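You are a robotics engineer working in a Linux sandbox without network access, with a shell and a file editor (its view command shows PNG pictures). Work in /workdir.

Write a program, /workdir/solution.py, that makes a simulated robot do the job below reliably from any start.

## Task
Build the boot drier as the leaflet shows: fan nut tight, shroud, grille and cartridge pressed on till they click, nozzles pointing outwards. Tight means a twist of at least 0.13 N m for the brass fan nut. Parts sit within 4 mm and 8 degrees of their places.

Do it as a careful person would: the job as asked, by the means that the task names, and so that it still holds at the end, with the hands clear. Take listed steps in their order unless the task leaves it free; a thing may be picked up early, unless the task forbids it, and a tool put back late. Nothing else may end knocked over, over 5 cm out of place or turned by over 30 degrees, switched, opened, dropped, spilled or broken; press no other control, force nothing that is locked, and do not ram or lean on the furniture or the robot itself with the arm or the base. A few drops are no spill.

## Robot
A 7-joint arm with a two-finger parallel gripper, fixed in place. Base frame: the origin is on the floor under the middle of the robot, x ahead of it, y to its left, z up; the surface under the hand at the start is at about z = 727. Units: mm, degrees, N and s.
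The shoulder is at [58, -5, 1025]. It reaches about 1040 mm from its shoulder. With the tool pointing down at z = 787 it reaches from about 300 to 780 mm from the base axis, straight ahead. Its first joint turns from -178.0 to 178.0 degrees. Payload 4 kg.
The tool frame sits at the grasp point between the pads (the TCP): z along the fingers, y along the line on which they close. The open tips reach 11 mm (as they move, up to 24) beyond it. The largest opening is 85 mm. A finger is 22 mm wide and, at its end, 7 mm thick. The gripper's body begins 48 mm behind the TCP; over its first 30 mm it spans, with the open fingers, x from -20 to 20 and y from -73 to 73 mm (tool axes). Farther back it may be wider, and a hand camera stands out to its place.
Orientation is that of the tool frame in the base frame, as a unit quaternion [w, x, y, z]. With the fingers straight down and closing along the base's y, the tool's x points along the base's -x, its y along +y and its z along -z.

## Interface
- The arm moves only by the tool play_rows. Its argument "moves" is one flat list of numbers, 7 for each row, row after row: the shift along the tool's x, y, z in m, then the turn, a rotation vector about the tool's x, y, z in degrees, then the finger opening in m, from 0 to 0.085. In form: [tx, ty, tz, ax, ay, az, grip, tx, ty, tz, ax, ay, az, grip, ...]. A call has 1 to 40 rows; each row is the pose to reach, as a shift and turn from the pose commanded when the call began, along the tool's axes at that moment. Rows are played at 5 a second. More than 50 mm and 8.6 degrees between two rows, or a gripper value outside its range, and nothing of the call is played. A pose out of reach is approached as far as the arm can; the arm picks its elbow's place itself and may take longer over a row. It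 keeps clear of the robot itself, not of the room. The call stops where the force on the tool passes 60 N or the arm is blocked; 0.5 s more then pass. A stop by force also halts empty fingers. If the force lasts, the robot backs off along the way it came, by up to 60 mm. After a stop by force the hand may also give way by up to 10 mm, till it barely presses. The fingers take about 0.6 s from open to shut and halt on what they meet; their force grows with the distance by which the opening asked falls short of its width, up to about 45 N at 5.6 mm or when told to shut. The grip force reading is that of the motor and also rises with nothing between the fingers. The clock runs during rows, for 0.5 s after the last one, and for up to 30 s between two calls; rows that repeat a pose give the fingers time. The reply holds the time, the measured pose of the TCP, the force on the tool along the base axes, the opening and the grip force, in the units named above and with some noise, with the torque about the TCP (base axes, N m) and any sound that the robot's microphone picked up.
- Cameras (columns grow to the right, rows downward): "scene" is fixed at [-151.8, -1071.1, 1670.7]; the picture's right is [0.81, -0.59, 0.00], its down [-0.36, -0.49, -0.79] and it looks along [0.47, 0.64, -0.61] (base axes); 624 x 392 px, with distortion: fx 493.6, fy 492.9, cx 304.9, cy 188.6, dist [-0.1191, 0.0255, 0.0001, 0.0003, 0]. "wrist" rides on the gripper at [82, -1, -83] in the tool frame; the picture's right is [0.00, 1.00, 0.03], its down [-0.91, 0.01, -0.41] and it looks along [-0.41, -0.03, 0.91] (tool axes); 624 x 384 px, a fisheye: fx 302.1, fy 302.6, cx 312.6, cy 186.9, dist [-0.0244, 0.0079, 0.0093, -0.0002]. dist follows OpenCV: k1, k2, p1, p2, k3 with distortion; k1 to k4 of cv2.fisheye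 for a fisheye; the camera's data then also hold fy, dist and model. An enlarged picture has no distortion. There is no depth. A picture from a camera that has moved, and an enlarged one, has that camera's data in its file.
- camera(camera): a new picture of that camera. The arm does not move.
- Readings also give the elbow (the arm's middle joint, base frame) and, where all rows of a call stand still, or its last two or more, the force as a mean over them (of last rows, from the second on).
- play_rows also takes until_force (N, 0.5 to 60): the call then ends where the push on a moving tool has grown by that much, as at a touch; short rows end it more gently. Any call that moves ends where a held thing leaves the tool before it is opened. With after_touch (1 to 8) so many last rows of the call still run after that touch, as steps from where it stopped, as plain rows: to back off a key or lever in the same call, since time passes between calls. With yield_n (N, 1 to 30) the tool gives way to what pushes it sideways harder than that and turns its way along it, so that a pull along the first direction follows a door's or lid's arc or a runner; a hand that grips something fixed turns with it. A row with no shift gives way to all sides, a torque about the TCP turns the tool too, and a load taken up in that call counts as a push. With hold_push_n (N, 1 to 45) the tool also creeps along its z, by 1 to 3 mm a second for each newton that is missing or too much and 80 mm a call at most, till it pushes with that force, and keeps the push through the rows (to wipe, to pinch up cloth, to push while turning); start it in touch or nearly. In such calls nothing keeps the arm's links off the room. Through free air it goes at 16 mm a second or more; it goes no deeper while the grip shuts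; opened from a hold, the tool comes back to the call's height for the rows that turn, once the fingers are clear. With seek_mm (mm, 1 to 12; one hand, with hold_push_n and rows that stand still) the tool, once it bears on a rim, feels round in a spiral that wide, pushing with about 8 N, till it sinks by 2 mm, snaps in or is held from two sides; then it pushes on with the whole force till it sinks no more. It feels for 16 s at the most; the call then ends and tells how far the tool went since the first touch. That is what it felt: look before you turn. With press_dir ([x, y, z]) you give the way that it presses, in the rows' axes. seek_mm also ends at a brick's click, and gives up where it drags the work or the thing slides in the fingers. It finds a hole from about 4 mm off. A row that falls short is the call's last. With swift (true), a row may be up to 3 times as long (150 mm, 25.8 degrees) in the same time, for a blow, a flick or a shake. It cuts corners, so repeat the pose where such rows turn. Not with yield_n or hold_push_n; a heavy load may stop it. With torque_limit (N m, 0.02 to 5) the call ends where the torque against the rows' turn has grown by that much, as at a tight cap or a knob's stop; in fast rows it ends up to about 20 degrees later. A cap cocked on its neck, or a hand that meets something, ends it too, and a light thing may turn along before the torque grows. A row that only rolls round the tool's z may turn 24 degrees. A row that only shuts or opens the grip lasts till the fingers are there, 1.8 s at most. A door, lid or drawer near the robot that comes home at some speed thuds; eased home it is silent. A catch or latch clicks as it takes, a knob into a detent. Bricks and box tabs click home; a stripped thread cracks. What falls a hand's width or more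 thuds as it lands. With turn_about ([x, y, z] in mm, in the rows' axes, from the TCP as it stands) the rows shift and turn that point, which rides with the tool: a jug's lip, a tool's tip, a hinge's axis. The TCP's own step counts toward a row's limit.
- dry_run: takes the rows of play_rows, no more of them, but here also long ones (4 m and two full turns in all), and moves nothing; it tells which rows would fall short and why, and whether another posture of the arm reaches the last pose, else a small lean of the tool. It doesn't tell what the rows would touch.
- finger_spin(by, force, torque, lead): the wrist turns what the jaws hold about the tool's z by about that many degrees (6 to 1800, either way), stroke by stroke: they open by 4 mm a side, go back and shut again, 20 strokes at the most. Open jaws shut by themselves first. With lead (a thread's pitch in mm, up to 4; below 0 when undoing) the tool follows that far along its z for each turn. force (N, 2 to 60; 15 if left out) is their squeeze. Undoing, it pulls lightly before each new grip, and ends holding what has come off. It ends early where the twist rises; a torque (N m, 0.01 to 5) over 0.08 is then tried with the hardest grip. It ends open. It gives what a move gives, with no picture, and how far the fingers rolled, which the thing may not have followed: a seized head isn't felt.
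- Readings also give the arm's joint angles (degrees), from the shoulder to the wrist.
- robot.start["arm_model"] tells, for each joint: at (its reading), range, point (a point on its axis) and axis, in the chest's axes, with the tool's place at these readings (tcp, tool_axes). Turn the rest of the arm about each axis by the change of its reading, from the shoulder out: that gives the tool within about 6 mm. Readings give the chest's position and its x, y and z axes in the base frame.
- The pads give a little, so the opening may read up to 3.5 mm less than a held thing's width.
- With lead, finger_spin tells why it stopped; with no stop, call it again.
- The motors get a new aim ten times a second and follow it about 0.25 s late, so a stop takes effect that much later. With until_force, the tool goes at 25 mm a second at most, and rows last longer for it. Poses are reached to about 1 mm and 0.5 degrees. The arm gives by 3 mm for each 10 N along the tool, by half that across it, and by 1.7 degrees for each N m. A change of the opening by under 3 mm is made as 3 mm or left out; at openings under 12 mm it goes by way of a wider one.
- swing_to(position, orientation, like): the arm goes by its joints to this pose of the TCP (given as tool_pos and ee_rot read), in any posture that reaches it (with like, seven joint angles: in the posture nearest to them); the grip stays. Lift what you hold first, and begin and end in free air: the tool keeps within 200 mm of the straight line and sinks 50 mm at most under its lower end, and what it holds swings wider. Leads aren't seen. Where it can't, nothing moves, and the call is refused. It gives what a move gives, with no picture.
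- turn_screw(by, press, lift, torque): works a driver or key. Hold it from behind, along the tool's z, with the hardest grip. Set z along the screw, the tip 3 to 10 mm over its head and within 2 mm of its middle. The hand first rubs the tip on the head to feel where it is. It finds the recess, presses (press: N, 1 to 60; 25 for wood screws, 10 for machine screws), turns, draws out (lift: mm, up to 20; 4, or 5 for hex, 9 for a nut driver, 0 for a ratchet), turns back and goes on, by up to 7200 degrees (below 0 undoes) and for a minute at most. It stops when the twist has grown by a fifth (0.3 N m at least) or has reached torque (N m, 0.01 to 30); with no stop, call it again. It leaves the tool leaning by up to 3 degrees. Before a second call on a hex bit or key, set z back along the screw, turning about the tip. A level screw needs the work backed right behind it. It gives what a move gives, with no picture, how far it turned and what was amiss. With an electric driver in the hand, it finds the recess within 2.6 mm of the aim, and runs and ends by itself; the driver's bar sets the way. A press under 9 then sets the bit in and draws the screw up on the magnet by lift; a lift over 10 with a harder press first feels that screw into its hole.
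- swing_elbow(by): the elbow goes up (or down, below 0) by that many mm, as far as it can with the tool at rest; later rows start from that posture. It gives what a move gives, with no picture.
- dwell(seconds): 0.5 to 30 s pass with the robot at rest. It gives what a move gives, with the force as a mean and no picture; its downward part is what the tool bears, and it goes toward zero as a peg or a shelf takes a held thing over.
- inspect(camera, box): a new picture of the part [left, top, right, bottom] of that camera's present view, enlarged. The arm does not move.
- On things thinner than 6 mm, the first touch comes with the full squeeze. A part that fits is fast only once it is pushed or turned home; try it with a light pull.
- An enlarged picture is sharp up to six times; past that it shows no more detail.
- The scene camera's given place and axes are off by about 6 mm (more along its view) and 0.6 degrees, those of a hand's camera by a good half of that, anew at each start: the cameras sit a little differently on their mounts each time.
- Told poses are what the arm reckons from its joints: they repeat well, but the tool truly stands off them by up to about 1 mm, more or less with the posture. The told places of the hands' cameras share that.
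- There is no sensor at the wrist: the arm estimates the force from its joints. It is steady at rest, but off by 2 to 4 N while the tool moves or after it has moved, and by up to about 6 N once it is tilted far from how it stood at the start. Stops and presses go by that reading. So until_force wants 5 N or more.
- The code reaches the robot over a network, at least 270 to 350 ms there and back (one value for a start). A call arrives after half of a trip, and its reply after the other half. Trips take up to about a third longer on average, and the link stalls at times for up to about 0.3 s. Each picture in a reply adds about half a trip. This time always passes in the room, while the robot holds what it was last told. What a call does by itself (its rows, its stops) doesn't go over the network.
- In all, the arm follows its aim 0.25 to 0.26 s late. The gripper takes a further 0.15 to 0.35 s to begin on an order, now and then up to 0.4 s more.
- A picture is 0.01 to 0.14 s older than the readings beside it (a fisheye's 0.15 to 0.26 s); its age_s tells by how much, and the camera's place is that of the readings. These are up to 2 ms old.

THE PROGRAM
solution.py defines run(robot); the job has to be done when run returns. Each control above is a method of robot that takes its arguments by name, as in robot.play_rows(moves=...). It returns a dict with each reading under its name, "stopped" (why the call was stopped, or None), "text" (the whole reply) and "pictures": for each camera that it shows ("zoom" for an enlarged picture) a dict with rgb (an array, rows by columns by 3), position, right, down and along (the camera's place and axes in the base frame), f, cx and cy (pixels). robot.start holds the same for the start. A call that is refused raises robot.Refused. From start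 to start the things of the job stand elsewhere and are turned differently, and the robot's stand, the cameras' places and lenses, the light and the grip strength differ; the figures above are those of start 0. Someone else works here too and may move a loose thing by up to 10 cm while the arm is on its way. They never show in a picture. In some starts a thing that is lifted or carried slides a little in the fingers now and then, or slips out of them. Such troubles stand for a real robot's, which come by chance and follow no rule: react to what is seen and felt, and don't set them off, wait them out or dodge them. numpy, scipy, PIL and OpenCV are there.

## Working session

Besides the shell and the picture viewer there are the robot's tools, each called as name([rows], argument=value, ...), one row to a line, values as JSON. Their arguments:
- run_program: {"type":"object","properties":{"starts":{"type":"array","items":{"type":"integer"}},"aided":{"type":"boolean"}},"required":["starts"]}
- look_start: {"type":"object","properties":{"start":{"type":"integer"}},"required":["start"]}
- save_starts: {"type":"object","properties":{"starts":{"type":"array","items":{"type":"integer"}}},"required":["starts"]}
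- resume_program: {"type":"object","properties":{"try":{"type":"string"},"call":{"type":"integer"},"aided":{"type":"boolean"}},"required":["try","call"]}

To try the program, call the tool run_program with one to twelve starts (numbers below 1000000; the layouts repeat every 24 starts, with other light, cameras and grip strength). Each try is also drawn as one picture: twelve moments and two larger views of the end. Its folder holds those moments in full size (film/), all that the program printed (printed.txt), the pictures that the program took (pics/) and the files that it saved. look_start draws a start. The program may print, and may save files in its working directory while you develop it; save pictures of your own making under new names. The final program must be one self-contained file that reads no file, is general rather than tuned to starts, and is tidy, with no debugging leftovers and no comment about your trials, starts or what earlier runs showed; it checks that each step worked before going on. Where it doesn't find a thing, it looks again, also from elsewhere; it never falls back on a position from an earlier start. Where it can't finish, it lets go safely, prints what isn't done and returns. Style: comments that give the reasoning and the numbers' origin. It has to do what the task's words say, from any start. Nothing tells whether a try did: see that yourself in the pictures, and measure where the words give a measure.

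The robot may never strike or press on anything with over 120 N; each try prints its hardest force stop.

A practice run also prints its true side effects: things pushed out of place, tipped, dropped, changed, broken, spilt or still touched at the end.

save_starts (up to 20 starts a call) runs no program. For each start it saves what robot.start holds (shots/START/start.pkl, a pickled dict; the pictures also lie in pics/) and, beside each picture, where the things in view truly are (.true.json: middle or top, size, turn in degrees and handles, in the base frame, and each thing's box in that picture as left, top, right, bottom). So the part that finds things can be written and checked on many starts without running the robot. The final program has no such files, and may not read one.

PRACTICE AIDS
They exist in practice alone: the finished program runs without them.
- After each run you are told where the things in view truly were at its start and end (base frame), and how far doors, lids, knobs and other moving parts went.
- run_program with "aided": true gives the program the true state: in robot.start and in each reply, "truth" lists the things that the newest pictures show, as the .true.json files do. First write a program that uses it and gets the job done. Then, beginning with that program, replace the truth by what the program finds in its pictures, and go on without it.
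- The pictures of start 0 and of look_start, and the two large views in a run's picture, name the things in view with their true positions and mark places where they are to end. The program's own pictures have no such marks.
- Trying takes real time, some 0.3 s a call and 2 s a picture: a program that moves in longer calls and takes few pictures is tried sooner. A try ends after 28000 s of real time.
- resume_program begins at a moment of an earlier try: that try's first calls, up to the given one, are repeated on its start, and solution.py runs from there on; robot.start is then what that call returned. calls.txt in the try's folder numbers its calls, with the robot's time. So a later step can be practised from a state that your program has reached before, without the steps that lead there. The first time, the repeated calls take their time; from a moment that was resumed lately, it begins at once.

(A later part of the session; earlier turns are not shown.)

run_program(starts=[24,25,26,27,28,29,30,31,32,33,34,35], aided=true)

```text
start 24: the program ran to its end; ended at 45 s after 21 calls; force stops 0; side effects: none; picture: runs/007_start24/film.png
truly, at the start (base frame, mm): boot drier base middle [602.0, -201.0, 787.0], turned -95.0 degrees; grey drip dish middle [500.0, 166.0, 747.0], turned -141.0 degrees; long white duct middle [759.0, 22.0, 785.0], turned 178.0 degrees; short yellow duct middle [537.0, 355.0, 743.0], turned 75.0 degrees; orange nozzle middle [649.0, -565.0, 756.0], turned -159.0 degrees; grey drip dish middle [516.0, 15.0, 747.0], turned -136.0 degrees; long white duct middle [671.0, 111.0, 797.0], turned 87.0 degrees; short yellow duct middle [609.0, 236.0, 775.0], turned -38.0 degrees; orange nozzle middle [519.0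, -508.0, 756.0], turned -138.0 degrees; grey drip dish middle [373.0, 225.0, 746.0], turned -131.0 degrees; long white duct middle [598.0, 45.0, 797.0], turned 87.0 degrees; orange nozzle middle [491.0, -465.0, 789.0], turned -93.0 degrees; grey drip dish middle [378.0, 80.0, 747.0], turned 64.0 degrees; long white duct middle [601.0, 115.0, 797.0], turned 87.0 degrees; orange nozzle middle [344.0, -449.0, 756.0], turned 125.0 degrees; black fan rotor middle [409.0, -133.0, 752.0], turned -113.0 degrees
truly, at the end (base frame, mm): boot drier base middle [602.0, -201.0, 787.0], turned -95.0 degrees; grey drip dish middle [500.0, 166.0, 747.0], turned -141.0 degrees; long white duct middle [759.0, 22.0, 785.0], turned 178.0 degrees; short yellow duct middle [537.0, 355.0, 743.0], turned 75.0 degrees; orange nozzle middle [649.0, -565.0, 756.0], turned -159.0 degrees; grey drip dish middle [516.0, 15.0, 747.0], turned -136.0 degrees; long white duct middle [671.0, 111.0, 797.0], turned 87.0 degrees; short yellow duct middle [609.0, 236.0, 775.0], turned -38.0 degrees; orange nozzle middle [519.0, -508.0, 756.0], turned -138.0 degrees; grey drip dish middle [373.0, 225.0, 746.0], turned -131.0 degrees; long white duct middle [598.0, 45.0, 797.0], turned 87.0 degrees; orange nozzle middle [491.0, -465.0, 789.0], turned -93.0 degrees; grey drip dish middle [378.0, 80.0, 747.0], turned 64.0 degrees; long white duct middle [601.0, 115.0, 797.0], turned 87.0 degrees; orange nozzle middle [344.0, -449.0, 756.0], turned 125.0 degrees; black fan rotor middle [409.0, -133.0, 752.0], turned -113.0 degrees

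start 25: the program ran to its end; ended at 50 s after 24 calls; force stops 0; side effects: none; picture: runs/007_start25/film.png
truly, at the start (base frame, mm): boot drier base middle [750.0, -33.0, 795.0], turned -75.0 degrees; grey drip dish middle [529.0, 325.0, 757.0], turned 34.0 degrees; long white duct middle [800.0, 202.0, 795.0], turned -28.0 degrees; short yellow duct middle [663.0, 388.0, 785.0], turned 69.0 degrees; orange nozzle middle [722.0, -307.0, 799.0], turned -88.0 degrees; grey drip dish middle [537.0, 154.0, 757.0], turned 14.0 degrees; long white duct middle [703.0, 277.0, 807.0], turned 92.0 degrees; short yellow duct middle [607.0, 395.0, 785.0], turned -34.0 degrees; orange nozzle middle [660.0, -384.0, 766.0], turned -108.0 degrees; grey drip dish middle [377.0, 353.0, 752.0], turned 118.0 degrees; long white duct middle [636.0, 205.0, 807.0], turned 92.0 degrees; orange nozzle middle [572.0, -312.0, 799.0], turned -88.0 degrees; grey drip dish middle [382.0, 179.0, 753.0], turned 161.0 degrees; long white duct middle [633.0, 274.0, 807.0], turned 92.0 degrees; orange nozzle middle [418.0, -287.0, 766.0], turned 136.0 degrees; black fan rotor middle [497.0, 35.0, 762.0], turned 47.0 degrees
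truly, at the end (base frame, mm): boot drier base middle [750.0, -33.0, 795.0], turned -75.0 degrees; grey drip dish middle [529.0, 325.0, 757.0], turned 34.0 degrees; long white duct middle [800.0, 202.0, 795.0], turned -28.0 degrees; short yellow duct middle [663.0, 388.0, 785.0], turned 69.0 degrees; orange nozzle middle [722.0, -307.0, 799.0], turned -88.0 degrees; grey drip dish middle [537.0, 154.0, 757.0], turned 14.0 degrees; long white duct middle [703.0, 277.0, 807.0], turned 92.0 degrees; short yellow duct middle [607.0, 395.0, 785.0], turned -34.0 degrees; orange nozzle middle [660.0, -384.0, 766.0], turned -108.0 degrees; grey drip dish middle [377.0, 353.0, 752.0], turned 118.0 degrees; long white duct middle [636.0, 205.0, 807.0], turned 92.0 degrees; orange nozzle middle [572.0, -312.0, 799.0], turned -88.0 degrees; grey drip dish middle [382.0, 179.0, 753.0], turned 161.0 degrees; long white duct middle [633.0, 274.0, 807.0], turned 92.0 degrees; orange nozzle middle [418.0, -287.0, 766.0], turned 136.0 degrees; black fan rotor middle [497.0, 35.0, 762.0], turned 47.0 degrees

start 26: the program ran to its end; ended at 45 s after 21 calls; force stops 0; side effects: none; picture: runs/007_start26/film.png
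truly, at the start (base frame, mm): boot drier base middle [636.0, -144.0, 780.0], turned -82.0 degrees; grey drip dish middle [540.0, 213.0, 740.0], turned 76.0 degrees; long white duct middle [801.0, 93.0, 778.0], turned 80.0 degrees; short yellow duct middle [703.0, 160.0, 768.0], turned 90.0 degrees; orange nozzle middle [750.0, -436.0, 749.0], turned 95.0 degrees; grey drip dish middle [544.0, 75.0, 740.0], turned -61.0 degrees; long white duct middle [634.0, 89.0, 790.0], turned 90.0 degrees; short yellow duct middle [568.0, 278.0, 768.0], turned -173.0 degrees; orange nozzle middle [631.0, -425.0, 783.0], turned -90.0 degrees; grey drip dish middle [446.0, 213.0, 740.0], turned 152.0 degrees; long white duct middle [703.0, 230.0, 790.0], turned 90.0 degrees; orange nozzle middle [518.0, -461.0, 749.0], turned -127.0 degrees; grey drip dish middle [363.0, 96.0, 728.0], turned -82.0 degrees; long white duct middle [658.0, 283.0, 790.0], turned 56.0 degrees; orange nozzle middle [404.0, -451.0, 749.0], turned 101.0 degrees; black fan rotor middle [475.0, -12.0, 745.0], turned -147.0 degrees
truly, at the end (base frame, mm): boot drier base middle [636.0, -144.0, 780.0], turned -82.0 degrees; grey drip dish middle [540.0, 213.0, 740.0], turned 76.0 degrees; long white duct middle [801.0, 93.0, 778.0], turned 80.0 degrees; short yellow duct middle [703.0, 160.0, 768.0], turned 90.0 degrees; orange nozzle middle [750.0, -436.0, 749.0], turned 95.0 degrees; grey drip dish middle [544.0, 75.0, 740.0], turned -61.0 degrees; long white duct middle [634.0, 89.0, 790.0], turned 90.0 degrees; short yellow duct middle [568.0, 278.0, 768.0], turned -173.0 degrees; orange nozzle middle [631.0, -425.0, 783.0], turned -90.0 degrees; grey drip dish middle [446.0, 213.0, 740.0],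 turned 152.0 degrees; long white duct middle [703.0, 230.0, 790.0], turned 90.0 degrees; orange nozzle middle [518.0, -461.0, 749.0], turned -127.0 degrees; grey drip dish middle [363.0, 96.0, 728.0], turned -82.0 degrees; long white duct middle [658.0, 283.0, 790.0], turned 56.0 degrees; orange nozzle middle [404.0, -451.0, 749.0], turned 101.0 degrees; black fan rotor middle [475.0, -12.0, 745.0], turned -147.0 degrees

start 27: the program ran to its end; ended at 42 s after 21 calls; force stops 0; side effects: none; picture: runs/007_start27/film.png
truly, at the start (base frame, mm): boot drier base middle [715.0, 0.0, 780.0], turned -73.0 degrees; grey drip dish middle [586.0, 325.0, 740.0], turned 129.0 degrees; long white duct middle [682.0, 191.0, 790.0], turned -109.0 degrees; short yellow duct middle [706.0, 457.0, 756.0], turned 156.0 degrees; orange nozzle middle [886.0, -313.0, 746.0], turned 104.0 degrees; grey drip dish middle [465.0, 78.0, 737.0], turned 56.0 degrees; long white duct middle [622.0, 448.0, 778.0], turned -178.0 degrees; short yellow duct middle [693.0, 243.0, 768.0], turned 96.0 degrees; orange nozzle middle [740.0, -269.0, 783.0], turned -84.0 degrees; grey drip dish middle [449.0, 368.0, 740.0], turned 130.0 degrees; long white duct middle [679.0, 382.0, 790.0], turned 96.0 degrees; orange nozzle middle [652.0, -363.0, 749.0], turned -68.0 degrees; grey drip dish middle [430.0, 199.0, 728.0], turned -80.0 degrees; long white duct middle [686.0, 312.0, 790.0], turned 96.0 degrees; orange nozzle middle [608.0, -277.0, 783.0], turned 115.0 degrees; black fan rotor middle [571.0, 150.0, 745.0], turned 161.0 degrees
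truly, at the end (base frame, mm): boot drier base middle [715.0, 0.0, 780.0], turned -73.0 degrees; grey drip dish middle [586.0, 325.0, 740.0], turned 129.0 degrees; long white duct middle [682.0, 191.0, 790.0], turned -109.0 degrees; short yellow duct middle [706.0, 457.0, 756.0], turned 156.0 degrees; orange nozzle middle [886.0, -313.0, 746.0], turned 104.0 degrees; grey drip dish middle [465.0, 78.0, 737.0], turned 56.0 degrees; long white duct middle [622.0, 448.0, 778.0], turned -178.0 degrees; short yellow duct middle [693.0, 243.0, 768.0], turned 96.0 degrees; orange nozzle middle [740.0, -269.0, 783.0], turned -84.0 degrees; grey drip dish middle [449.0, 368.0, 740.0], turned 130.0 degrees; long white duct middle [679.0, 382.0, 790.0], turned 96.0 degrees; orange nozzle middle [652.0, -363.0, 749.0], turned -68.0 degrees; grey drip dish middle [430.0, 199.0, 728.0], turned -80.0 degrees; long white duct middle [686.0, 312.0, 790.0], turned 96.0 degrees; orange nozzle middle [608.0, -277.0, 783.0], turned 115.0 degrees; black fan rotor middle [571.0, 150.0, 745.0], turned 161.0 degrees

start 28: the program ran to its end; ended at 42 s after 21 calls; force stops 0; side effects: none; picture: runs/007_start28/film.png
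truly, at the start (base frame, mm): boot drier base middle [732.0, -102.0, 794.0], turned 103.0 degrees; grey drip dish middle [516.0, 306.0, 754.0], turned -81.0 degrees; long white duct middle [800.0, 148.0, 792.0], turned -12.0 degrees; short yellow duct middle [681.0, 366.0, 782.0], turned -142.0 degrees; orange nozzle middle [830.0, -373.0, 763.0], turned 157.0 degrees; grey drip dish middle [533.0, 157.0, 754.0], turned 31.0 degrees; long white duct middle [667.0, 245.0, 804.0], turned 102.0 degrees; short yellow duct middle [598.0, 230.0, 782.0], turned 102.0 degrees; orange nozzle middle [712.0, -343.0, 797.0], turned -78.0 degrees; grey drip dish middle [410.0, 286.0, 754.0], turned 57.0 degrees; long white duct middle [613.0, 162.0, 804.0], turned 102.0 degrees; orange nozzle middle [615.0, -443.0, 763.0], turned -39.0 degrees; grey drip dish middle [431.0, 132.0, 754.0], turned -81.0 degrees; long white duct middle [584.0, 299.0, 804.0], turned 102.0 degrees; orange nozzle middle [425.0, -368.0, 751.0], turned -39.0 degrees; black fan rotor middle [551.0, -46.0, 759.0], turned -84.0 degrees
truly, at the end (base frame, mm): boot drier base middle [732.0, -102.0, 794.0], turned 103.0 degrees; grey drip dish middle [516.0, 306.0, 754.0], turned -81.0 degrees; long white duct middle [800.0, 148.0, 792.0], turned -12.0 degrees; orange nozzle middle [830.0, -373.0, 763.0], turned 157.0 degrees; grey drip dish middle [533.0, 157.0, 754.0], turned 31.0 degrees; long white duct middle [667.0, 245.0, 804.0], turned 102.0 degrees; short yellow duct middle [598.0, 230.0, 782.0], turned 102.0 degrees; orange nozzle middle [712.0, -343.0, 797.0], turned -78.0 degrees; grey drip dish middle [410.0, 286.0, 754.0], turned 57.0 degrees; long white duct middle [613.0, 162.0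, 804.0], turned 102.0 degrees; orange nozzle middle [615.0, -443.0, 763.0], turned -39.0 degrees; grey drip dish middle [431.0, 132.0, 754.0], turned -81.0 degrees; long white duct middle [584.0, 299.0, 804.0], turned 102.0 degrees; orange nozzle middle [425.0, -368.0, 751.0], turned -39.0 degrees; black fan rotor middle [551.0, -46.0, 759.0], turned -84.0 degrees; white air filter middle [419.0, -26.0, 758.0], turned 150.0 degrees

start 29: the program ran to its end; ended at 42 s after 21 calls; force stops 0; side effects: none; picture: runs/007_start29/film.png
truly, at the start (base frame, mm): boot drier base middle [723.0, -62.0, 787.0], turned -14.0 degrees; grey drip dish middle [637.0, 400.0, 749.0], turned -2.0 degrees; long white duct middle [865.0, 322.0, 799.0], turned -26.0 degrees; short yellow duct middle [700.0, 79.0, 777.0], turned -96.0 degrees; orange nozzle middle [809.0, -315.0, 746.0], turned 70.0 degrees; grey drip dish middle [661.0, 180.0, 749.0], turned 159.0 degrees; long white duct middle [827.0, 219.0, 799.0], turned 74.0 degrees; short yellow duct middle [803.0, 348.0, 777.0], turned 38.0 degrees; orange nozzle middle [776.0, -406.0, 746.0], turned -67.0 degrees; grey drip dish middle [457.0, 321.0, 737.0], turned -27.0 degrees; long white duct middle [741.0, 171.0, 799.0], turned 165.0 degrees; orange nozzle middle [498.0, -341.0, 758.0], turned 10.0 degrees; grey drip dish middle [557.0, 223.0, 749.0], turned -149.0 degrees; long white duct middle [719.0, 254.0, 799.0], turned 80.0 degrees; orange nozzle middle [375.0, -343.0, 758.0], turned -63.0 degrees; black fan rotor middle [565.0, 104.0, 754.0], turned -180.0 degrees
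truly, at the end (base frame, mm): boot drier base middle [723.0, -62.0, 787.0], turned -14.0 degrees; grey drip dish middle [637.0, 400.0, 749.0], turned -2.0 degrees; long white duct middle [865.0, 322.0, 799.0], turned -26.0 degrees; short yellow duct middle [700.0, 79.0, 777.0], turned -96.0 degrees; orange nozzle middle [809.0, -315.0, 746.0], turned 70.0 degrees; grey drip dish middle [661.0, 180.0, 749.0], turned 159.0 degrees; long white duct middle [827.0, 219.0, 799.0], turned 74.0 degrees; short yellow duct middle [803.0, 348.0, 777.0], turned 38.0 degrees; orange nozzle middle [776.0, -406.0, 746.0], turned -67.0 degrees; grey drip dish middle [457.0, 321.0, 737.0], turned -27.0 degrees; long white duct middle [741.0, 171.0, 799.0], turned 165.0 degrees; orange nozzle middle [498.0, -341.0, 758.0], turned 10.0 degrees; grey drip dish middle [557.0, 223.0, 749.0], turned -149.0 degrees; long white duct middle [719.0, 254.0, 799.0], turned 80.0 degrees; orange nozzle middle [375.0, -343.0, 758.0], turned -63.0 degrees; black fan rotor middle [565.0, 104.0, 754.0], turned -180.0 degrees

start 30: the program ran to its end; ended at 43 s after 21 calls; force stops 0; side effects: none; picture: runs/007_start30/film.png
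truly, at the start (base frame, mm): boot drier base middle [647.0, -202.0, 786.0], turned 77.0 degrees; grey drip dish middle [501.0, 280.0, 746.0], turned 82.0 degrees; long white duct middle [624.0, -2.0, 796.0], turned 72.0 degrees; short yellow duct middle [638.0, 256.0, 774.0], turned -63.0 degrees; orange nozzle middle [604.0, -482.0, 755.0], turned -166.0 degrees; grey drip dish middle [529.0, 72.0, 746.0], turned -123.0 degrees; long white duct middle [682.0, 137.0, 796.0], turned 84.0 degrees; short yellow duct middle [638.0, 372.0, 742.0], turned 156.0 degrees; orange nozzle middle [537.0, -434.0, 788.0], turned -97.0 degrees; grey drip dish middle [436.0, 169.0, 746.0], turned 160.0 degrees; long white duct middle [604.0, 76.0, 796.0], turned 83.0 degrees; orange nozzle middle [462.0, -425.0, 788.0], turned -97.0 degrees; grey drip dish middle [342.0, 79.0, 741.0], turned 134.0 degrees; long white duct middle [612.0, 145.0, 796.0], turned 83.0 degrees; orange nozzle middle [404.0, -491.0, 755.0], turned -130.0 degrees; black fan rotor middle [416.0, -246.0, 751.0], turned 177.0 degrees
truly, at the end (base frame, mm): boot drier base middle [647.0, -202.0, 786.0], turned 77.0 degrees; grey drip dish middle [501.0, 280.0, 746.0], turned 82.0 degrees; long white duct middle [624.0, -2.0, 796.0], turned 72.0 degrees; short yellow duct middle [638.0, 256.0, 774.0], turned -63.0 degrees; orange nozzle middle [604.0, -482.0, 755.0], turned -166.0 degrees; grey drip dish middle [529.0, 72.0, 746.0], turned -123.0 degrees; long white duct middle [682.0, 137.0, 796.0], turned 84.0 degrees; short yellow duct middle [638.0, 372.0, 742.0], turned 156.0 degrees; orange nozzle middle [537.0, -434.0, 788.0], turned -97.0 degrees; grey drip dish middle [436.0, 169.0, 746.0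], turned 160.0 degrees; long white duct middle [604.0, 76.0, 796.0], turned 83.0 degrees; orange nozzle middle [462.0, -425.0, 788.0], turned -97.0 degrees; grey drip dish middle [342.0, 79.0, 741.0], turned 134.0 degrees; long white duct middle [612.0, 145.0, 796.0], turned 83.0 degrees; orange nozzle middle [404.0, -491.0, 755.0], turned -130.0 degrees; black fan rotor middle [416.0, -246.0, 751.0], turned 177.0 degrees

start 31: the program ran to its end; ended at 42 s after 21 calls; force stops 0; side effects: none; picture: runs/007_start31/film.png
truly, at the start (base frame, mm): boot drier base middle [747.0, -69.0, 784.0], turned -75.0 degrees; grey drip dish middle [522.0, 344.0, 744.0], turned -91.0 degrees; long white duct middle [808.0, 202.0, 782.0], turned 14.0 degrees; short yellow duct middle [668.0, 416.0, 760.0], turned 170.0 degrees; orange nozzle middle [784.0, -321.0, 753.0], turned 135.0 degrees; grey drip dish middle [564.0, 178.0, 744.0], turned -16.0 degrees; long white duct middle [706.0, 276.0, 794.0], turned 93.0 degrees; short yellow duct middle [611.0, 391.0, 772.0], turned 70.0 degrees; orange nozzle middle [667.0, -312.0, 786.0], turned -87.0 degrees; grey drip dish middle [368.0, 344.0, 739.0], turned -24.0 degrees; long white duct middle [641.0, 201.0, 794.0], turned 93.0 degrees; orange nozzle middle [418.0, -321.0, 747.0], turned -16.0 degrees; grey drip dish middle [453.0, 193.0, 744.0], turned 104.0 degrees; long white duct middle [574.0, 273.0, 794.0], turned 155.0 degrees; orange nozzle middle [605.0, -391.0, 760.0], turned -83.0 degrees; black fan rotor middle [503.0, 61.0, 749.0], turned -6.0 degrees
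truly, at the end (base frame, mm): boot drier base middle [747.0, -69.0, 784.0], turned -75.0 degrees; grey drip dish middle [522.0, 344.0, 744.0], turned -91.0 degrees; long white duct middle [808.0, 202.0, 782.0], turned 14.0 degrees; short yellow duct middle [668.0, 416.0, 760.0], turned 170.0 degrees; orange nozzle middle [784.0, -321.0, 753.0], turned 135.0 degrees; grey drip dish middle [564.0, 178.0, 744.0], turned -16.0 degrees; long white duct middle [706.0, 276.0, 794.0], turned 93.0 degrees; short yellow duct middle [611.0, 391.0, 772.0], turned 70.0 degrees; orange nozzle middle [667.0, -312.0, 786.0], turned -87.0 degrees; grey drip dish middle [368.0, 344.0, 739.0], turned -24.0 degrees; long white duct middle [641.0, 201.0, 794.0], turned 93.0 degrees; orange nozzle middle [418.0, -321.0, 747.0], turned -16.0 degrees; grey drip dish middle [453.0, 193.0, 744.0], turned 104.0 degrees; long white duct middle [574.0, 273.0, 794.0], turned 155.0 degrees; orange nozzle middle [605.0, -391.0, 760.0], turned -83.0 degrees; black fan rotor middle [503.0, 61.0, 749.0], turned -6.0 degrees

start 32: the program ran to its end; ended at 44 s after 21 calls; force stops 0; side effects: none; picture: runs/007_start32/film.png
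truly, at the start (base frame, mm): boot drier base middle [724.0, -28.0, 796.0], turned 77.0 degrees; grey drip dish middle [576.0, 327.0, 758.0], turned -16.0 degrees; long white duct middle [859.0, 211.0, 754.0], turned -156.0 degrees; short yellow duct middle [641.0, 210.0, 786.0], turned -4.0 degrees; orange nozzle middle [768.0, -310.0, 755.0], turned 116.0 degrees; grey drip dish middle [550.0, 213.0, 758.0], turned 80.0 degrees; long white duct middle [609.0, 424.0, 796.0], turned -84.0 degrees; short yellow duct middle [682.0, 483.0, 754.0], turned 102.0 degrees; orange nozzle middle [592.0, -302.0, 801.0], turned -95.0 degrees; grey drip dish middle [426.0, 359.0, 758.0], turned -60.0 degrees; long white duct middle [723.0, 344.0, 808.0], turned 85.0 degrees; orange nozzle middle [343.0, -269.0, 763.0], turned 16.0 degrees; grey drip dish middle [394.0, 229.0, 755.0], turned 42.0 degrees; long white duct middle [647.0, 280.0, 808.0], turned 85.0 degrees; orange nozzle middle [548.0, -354.0, 769.0], turned -43.0 degrees; black fan rotor middle [504.0, -166.0, 763.0], turned -127.0 degrees
truly, at the end (base frame, mm): boot drier base middle [724.0, -28.0, 796.0], turned 77.0 degrees; grey drip dish middle [576.0, 327.0, 758.0], turned -16.0 degrees; long white duct middle [859.0, 211.0, 754.0], turned -156.0 degrees; short yellow duct middle [641.0, 210.0, 786.0], turned -4.0 degrees; orange nozzle middle [768.0, -310.0, 755.0], turned 116.0 degrees; grey drip dish middle [550.0, 213.0, 758.0], turned 80.0 degrees; long white duct middle [609.0, 424.0, 796.0], turned -84.0 degrees; short yellow duct middle [682.0, 483.0, 754.0], turned 102.0 degrees; orange nozzle middle [592.0, -302.0, 801.0], turned -95.0 degrees; grey drip dish middle [426.0, 359.0, 758.0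], turned -60.0 degrees; long white duct middle [723.0, 344.0, 808.0], turned 85.0 degrees; orange nozzle middle [343.0, -269.0, 763.0], turned 16.0 degrees; grey drip dish middle [394.0, 229.0, 755.0], turned 42.0 degrees; long white duct middle [647.0, 280.0, 808.0], turned 85.0 degrees; orange nozzle middle [548.0, -354.0, 769.0], turned -43.0 degrees; black fan rotor middle [504.0, -166.0, 763.0], turned -127.0 degrees

start 33: the program ran to its end; ended at 52 s after 24 calls; force stops 0; side effects: none; picture: runs/007_start33/film.png
truly, at the start (base frame, mm): boot drier base middle [725.0, -98.0, 783.0], turned -6.0 degrees; grey drip dish middle [531.0, 390.0, 745.0], turned 8.0 degrees; long white duct middle [773.0, 155.0, 795.0], turned -171.0 degrees; short yellow duct middle [621.0, 395.0, 773.0], turned 101.0 degrees; orange nozzle middle [733.0, -303.0, 787.0], turned -90.0 degrees; grey drip dish middle [563.0, 190.0, 745.0], turned 168.0 degrees; long white duct middle [731.0, 281.0, 795.0], turned 90.0 degrees; short yellow duct middle [661.0, 351.0, 773.0], turned 90.0 degrees; orange nozzle middle [714.0, -381.0, 754.0], turned 40.0 degrees; grey drip dish middle [417.0, 303.0, 742.0], turned -13.0 degrees; long white duct middle [661.0, 211.0, 795.0], turned 90.0 degrees; orange nozzle middle [458.0, -360.0, 754.0], turned 103.0 degrees; grey drip dish middle [437.0, 213.0, 745.0], turned 41.0 degrees; long white duct middle [661.0, 281.0, 795.0], turned 90.0 degrees; orange nozzle middle [520.0, -404.0, 754.0], turned 128.0 degrees; black fan rotor middle [532.0, 111.0, 750.0], turned 75.0 degrees
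truly, at the end (base frame, mm): boot drier base middle [725.0, -98.0, 783.0], turned -6.0 degrees; grey drip dish middle [531.0, 390.0, 745.0], turned 8.0 degrees; long white duct middle [773.0, 155.0, 795.0], turned -171.0 degrees; short yellow duct middle [621.0, 395.0, 773.0], turned 101.0 degrees; orange nozzle middle [733.0, -303.0, 787.0], turned -90.0 degrees; grey drip dish middle [563.0, 190.0, 745.0], turned 168.0 degrees; long white duct middle [731.0, 281.0, 795.0], turned 90.0 degrees; short yellow duct middle [661.0, 351.0, 773.0], turned 90.0 degrees; orange nozzle middle [714.0, -381.0, 754.0], turned 40.0 degrees; grey drip dish middle [417.0, 303.0, 742.0], turned -13.0 degrees; long white duct middle [661.0, 211.0, 795.0], turned 90.0 degrees; orange nozzle middle [458.0, -360.0, 754.0], turned 103.0 degrees; grey drip dish middle [437.0, 213.0, 745.0], turned 41.0 degrees; long white duct middle [661.0, 281.0, 795.0], turned 90.0 degrees; orange nozzle middle [520.0, -404.0, 754.0], turned 128.0 degrees; black fan rotor middle [532.0, 111.0, 750.0], turned 75.0 degrees

start 34: the program ran to its end; ended at 40 s after 21 calls; force stops 0; side effects: none; picture: runs/007_start34/film.png
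truly, at the start (base frame, mm): boot drier base middle [690.0, -126.0, 797.0], turned 159.0 degrees; grey drip dish middle [542.0, 382.0, 759.0], turned -127.0 degrees; long white duct middle [771.0, 218.0, 797.0], turned -55.0 degrees; short yellow duct middle [675.0, 427.0, 787.0], turned 50.0 degrees; orange nozzle middle [688.0, -279.0, 802.0], turned -91.0 degrees; grey drip dish middle [542.0, 242.0, 759.0], turned 61.0 degrees; long white duct middle [703.0, 305.0, 809.0], turned 89.0 degrees; short yellow duct middle [633.0, 307.0, 787.0], turned 89.0 degrees; orange nozzle middle [595.0, -388.0, 768.0], turned -66.0 degrees; grey drip dish middle [390.0, 409.0, 756.0], turned 0.0 degrees; long white duct middle [632.0, 237.0, 809.0], turned 89.0 degrees; orange nozzle middle [538.0, -275.0, 802.0], turned -91.0 degrees; grey drip dish middle [394.0, 234.0, 758.0], turned -41.0 degrees; long white duct middle [635.0, 377.0, 809.0], turned 89.0 degrees; orange nozzle middle [450.0, -263.0, 802.0], turned -9.0 degrees; black fan rotor middle [515.0, 157.0, 764.0], turned -18.0 degrees
truly, at the end (base frame, mm): boot drier base middle [690.0, -126.0, 797.0], turned 159.0 degrees; grey drip dish middle [542.0, 382.0, 759.0], turned -127.0 degrees; long white duct middle [771.0, 218.0, 797.0], turned -55.0 degrees; short yellow duct middle [675.0, 427.0, 787.0], turned 50.0 degrees; orange nozzle middle [688.0, -279.0, 802.0], turned -91.0 degrees; grey drip dish middle [542.0, 242.0, 759.0], turned 61.0 degrees; long white duct middle [703.0, 305.0, 809.0], turned 89.0 degrees; short yellow duct middle [633.0, 307.0, 787.0], turned 89.0 degrees; orange nozzle middle [595.0, -388.0, 768.0], turned -66.0 degrees; grey drip dish middle [390.0, 409.0, 756.0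], turned 0.0 degrees; long white duct middle [632.0, 237.0, 809.0], turned 89.0 degrees; orange nozzle middle [538.0, -275.0, 802.0], turned -91.0 degrees; grey drip dish middle [394.0, 234.0, 758.0], turned -41.0 degrees; long white duct middle [635.0, 377.0, 809.0], turned 89.0 degrees; orange nozzle middle [450.0, -263.0, 802.0], turned -9.0 degrees; black fan rotor middle [515.0, 157.0, 764.0], turned -18.0 degrees

start 35: the program ran to its end; ended at 45 s after 21 calls; force stops 0; side effects: none; picture: runs/007_start35/film.png
truly, at the start (base frame, mm): boot drier base middle [626.0, -39.0, 786.0], turned -72.0 degrees; grey drip dish middle [461.0, 391.0, 746.0], turned -171.0 degrees; long white duct middle [519.0, 275.0, 796.0], turned -27.0 degrees; short yellow duct middle [562.0, 393.0, 774.0], turned -55.0 degrees; orange nozzle middle [681.0, -345.0, 755.0], turned 72.0 degrees; grey drip dish middle [374.0, 77.0, 746.0], turned 121.0 degrees; long white duct middle [650.0, 286.0, 796.0], turned 95.0 degrees; short yellow duct middle [532.0, 217.0, 774.0], turned -147.0 degrees; orange nozzle middle [789.0, -378.0, 747.0], turned 122.0 degrees; grey drip dish middle [320.0, 327.0, 742.0], turned -24.0 degrees; long white duct middle [577.0, 150.0, 796.0], turned 63.0 degrees; orange nozzle middle [385.0, -363.0, 746.0], turned -34.0 degrees; grey drip dish middle [332.0, 184.0, 741.0], turned 82.0 degrees; long white duct middle [580.0, 280.0, 796.0], turned 95.0 degrees; orange nozzle middle [500.0, -421.0, 755.0], turned 97.0 degrees; black fan rotor middle [491.0, -212.0, 751.0], turned -14.0 degrees
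truly, at the end (base frame, mm): boot drier base middle [626.0, -39.0, 786.0], turned -72.0 degrees; grey drip dish middle [461.0, 391.0, 746.0], turned -171.0 degrees; long white duct middle [519.0, 275.0, 796.0], turned -27.0 degrees; short yellow duct middle [562.0, 393.0, 774.0], turned -55.0 degrees; orange nozzle middle [681.0, -345.0, 755.0], turned 72.0 degrees; grey drip dish middle [374.0, 77.0, 746.0], turned 121.0 degrees; long white duct middle [650.0, 286.0, 796.0], turned 95.0 degrees; short yellow duct middle [532.0, 217.0, 774.0], turned -147.0 degrees; orange nozzle middle [789.0, -378.0, 747.0], turned 122.0 degrees; grey drip dish middle [320.0, 327.0, 742.0], turned -24.0 degrees; long white duct middle [577.0, 150.0, 796.0], turned 63.0 degrees; orange nozzle middle [385.0, -363.0, 746.0], turned -34.0 degrees; grey drip dish middle [332.0, 184.0, 741.0], turned 82.0 degrees; long white duct middle [580.0, 280.0, 796.0], turned 95.0 degrees; orange nozzle middle [500.0, -421.0, 755.0], turned 97.0 degrees; black fan rotor middle [491.0, -212.0, 751.0], turned -14.0 degrees
```

```bash
cd /workdir; cat runs/007_start25/out.txt | cut -c1-170 | head -30
```

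```text
swing 3.61s 11.2 None [ 0.19  0.18 -0.53] [ 0.24 -0.1   0.12] [-50.7, 34.6, 1.9, 46.9, -19.6, 85.4, 51.9] [2.0, -0.9, -1.1]
[148, 9, 477, 337] 432.6 300.9 359.1
plan [-24.2   31.17   0.    47.97  -4.72  90.41  24.76]
path 5 rows 0.71s 15.2 None [-0.03 -0.47 -0.67] [-0.31 -0.09  0.07] [-22.3, 31.0, 4.2, 48.2, -7.0, 90.4, 26.0] [2.8, -1.1, 0.5] 85.2 0.0
[148, 9, 477, 337] 432.6 300.9 359.1
plan [  1.69  -3.02   0.   100.55   2.36  55.31  -1.59]
path 6 rows 1.02s 19.9 None [-0.02  0.56  0.22] [-0.2  -0.02  0.1 ] [-1.4, -2.9, -2.7, 100.5, 2.2, 55.2, -1.3] [1.3, -2.0, -0.4] 85.2 0.1
[148, 9, 477, 337] 432.6 300.9 359.1
plan [ 23.88  30.92   0.    48.46   6.7   91.02 -21.93]
path 5 rows 0.90s 23.9 None [-0.14 -0.42  0.41] [ 0.14 -0.07 -0.11] [20.3, 31.3, -7.6, 48.2, 11.0, 91.4, -24.0] [2.2, -1.7, -1.5] 85.2 0.1
[148, 9, 477, 337] 432.6 300.9 359.1
plan [ 49.06  29.93   0.    55.19  19.29  82.41 -48.06]
path 5 rows 0.77s 27.9 None [-0.16 -0.21 -0.49] [-0.01 -0.04 -0.18] [45.3, 30.3, -7.5, 54.9, 23.6, 83.4, -50.2] [3.2, -0.3, -1.3] 85.2 0.1
[148, 9, 477, 337] 432.6 300.9 359.1
plan [ -1.57  10.59   0.   106.48   4.65  22.58  -3.76]
path 10 rows 1.05s 32.9 None [0.54 1.49 0.09] [0.1  0.1  0.05] [-7.2, 10.8, -6.0, 106.2, 6.9, 22.6, -5.4] [2.8, -2.2, -0.7] 85.2 0.0
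[193, 77, 422, 307] 748.5 314.0 313.2
plan [ -0.56  28.54   0.    63.66  -4.39  73.6  114.84]
path 15 rows 1.65s 39.6 None [ 0.42  0.2  -0.32] [-0.27  0.19  0.14] [-18.2, 32.1, -33.8, 62.9, 15.8, 74.6, 102.1] [1.7, -0.7, -1.3] 85.2 0.0
[193, 77, 422, 307] 748.5 314.0 313.2
plan [  -5.75   30.95    0.     58.9     3.13   78.   -110.62]
path 28 rows 2.26s 48.0 None [-0.65  0.48 -0.69] [ 0.27 -0.18  0.2 ] [3.3, 30.9, 17.8, 59.8, -7.4, 77.8, -104.3] [1.1, -0.5, 0.1] 85.2 0.0
[193, 77, 422, 307] 748.5 314.0 313.2
```

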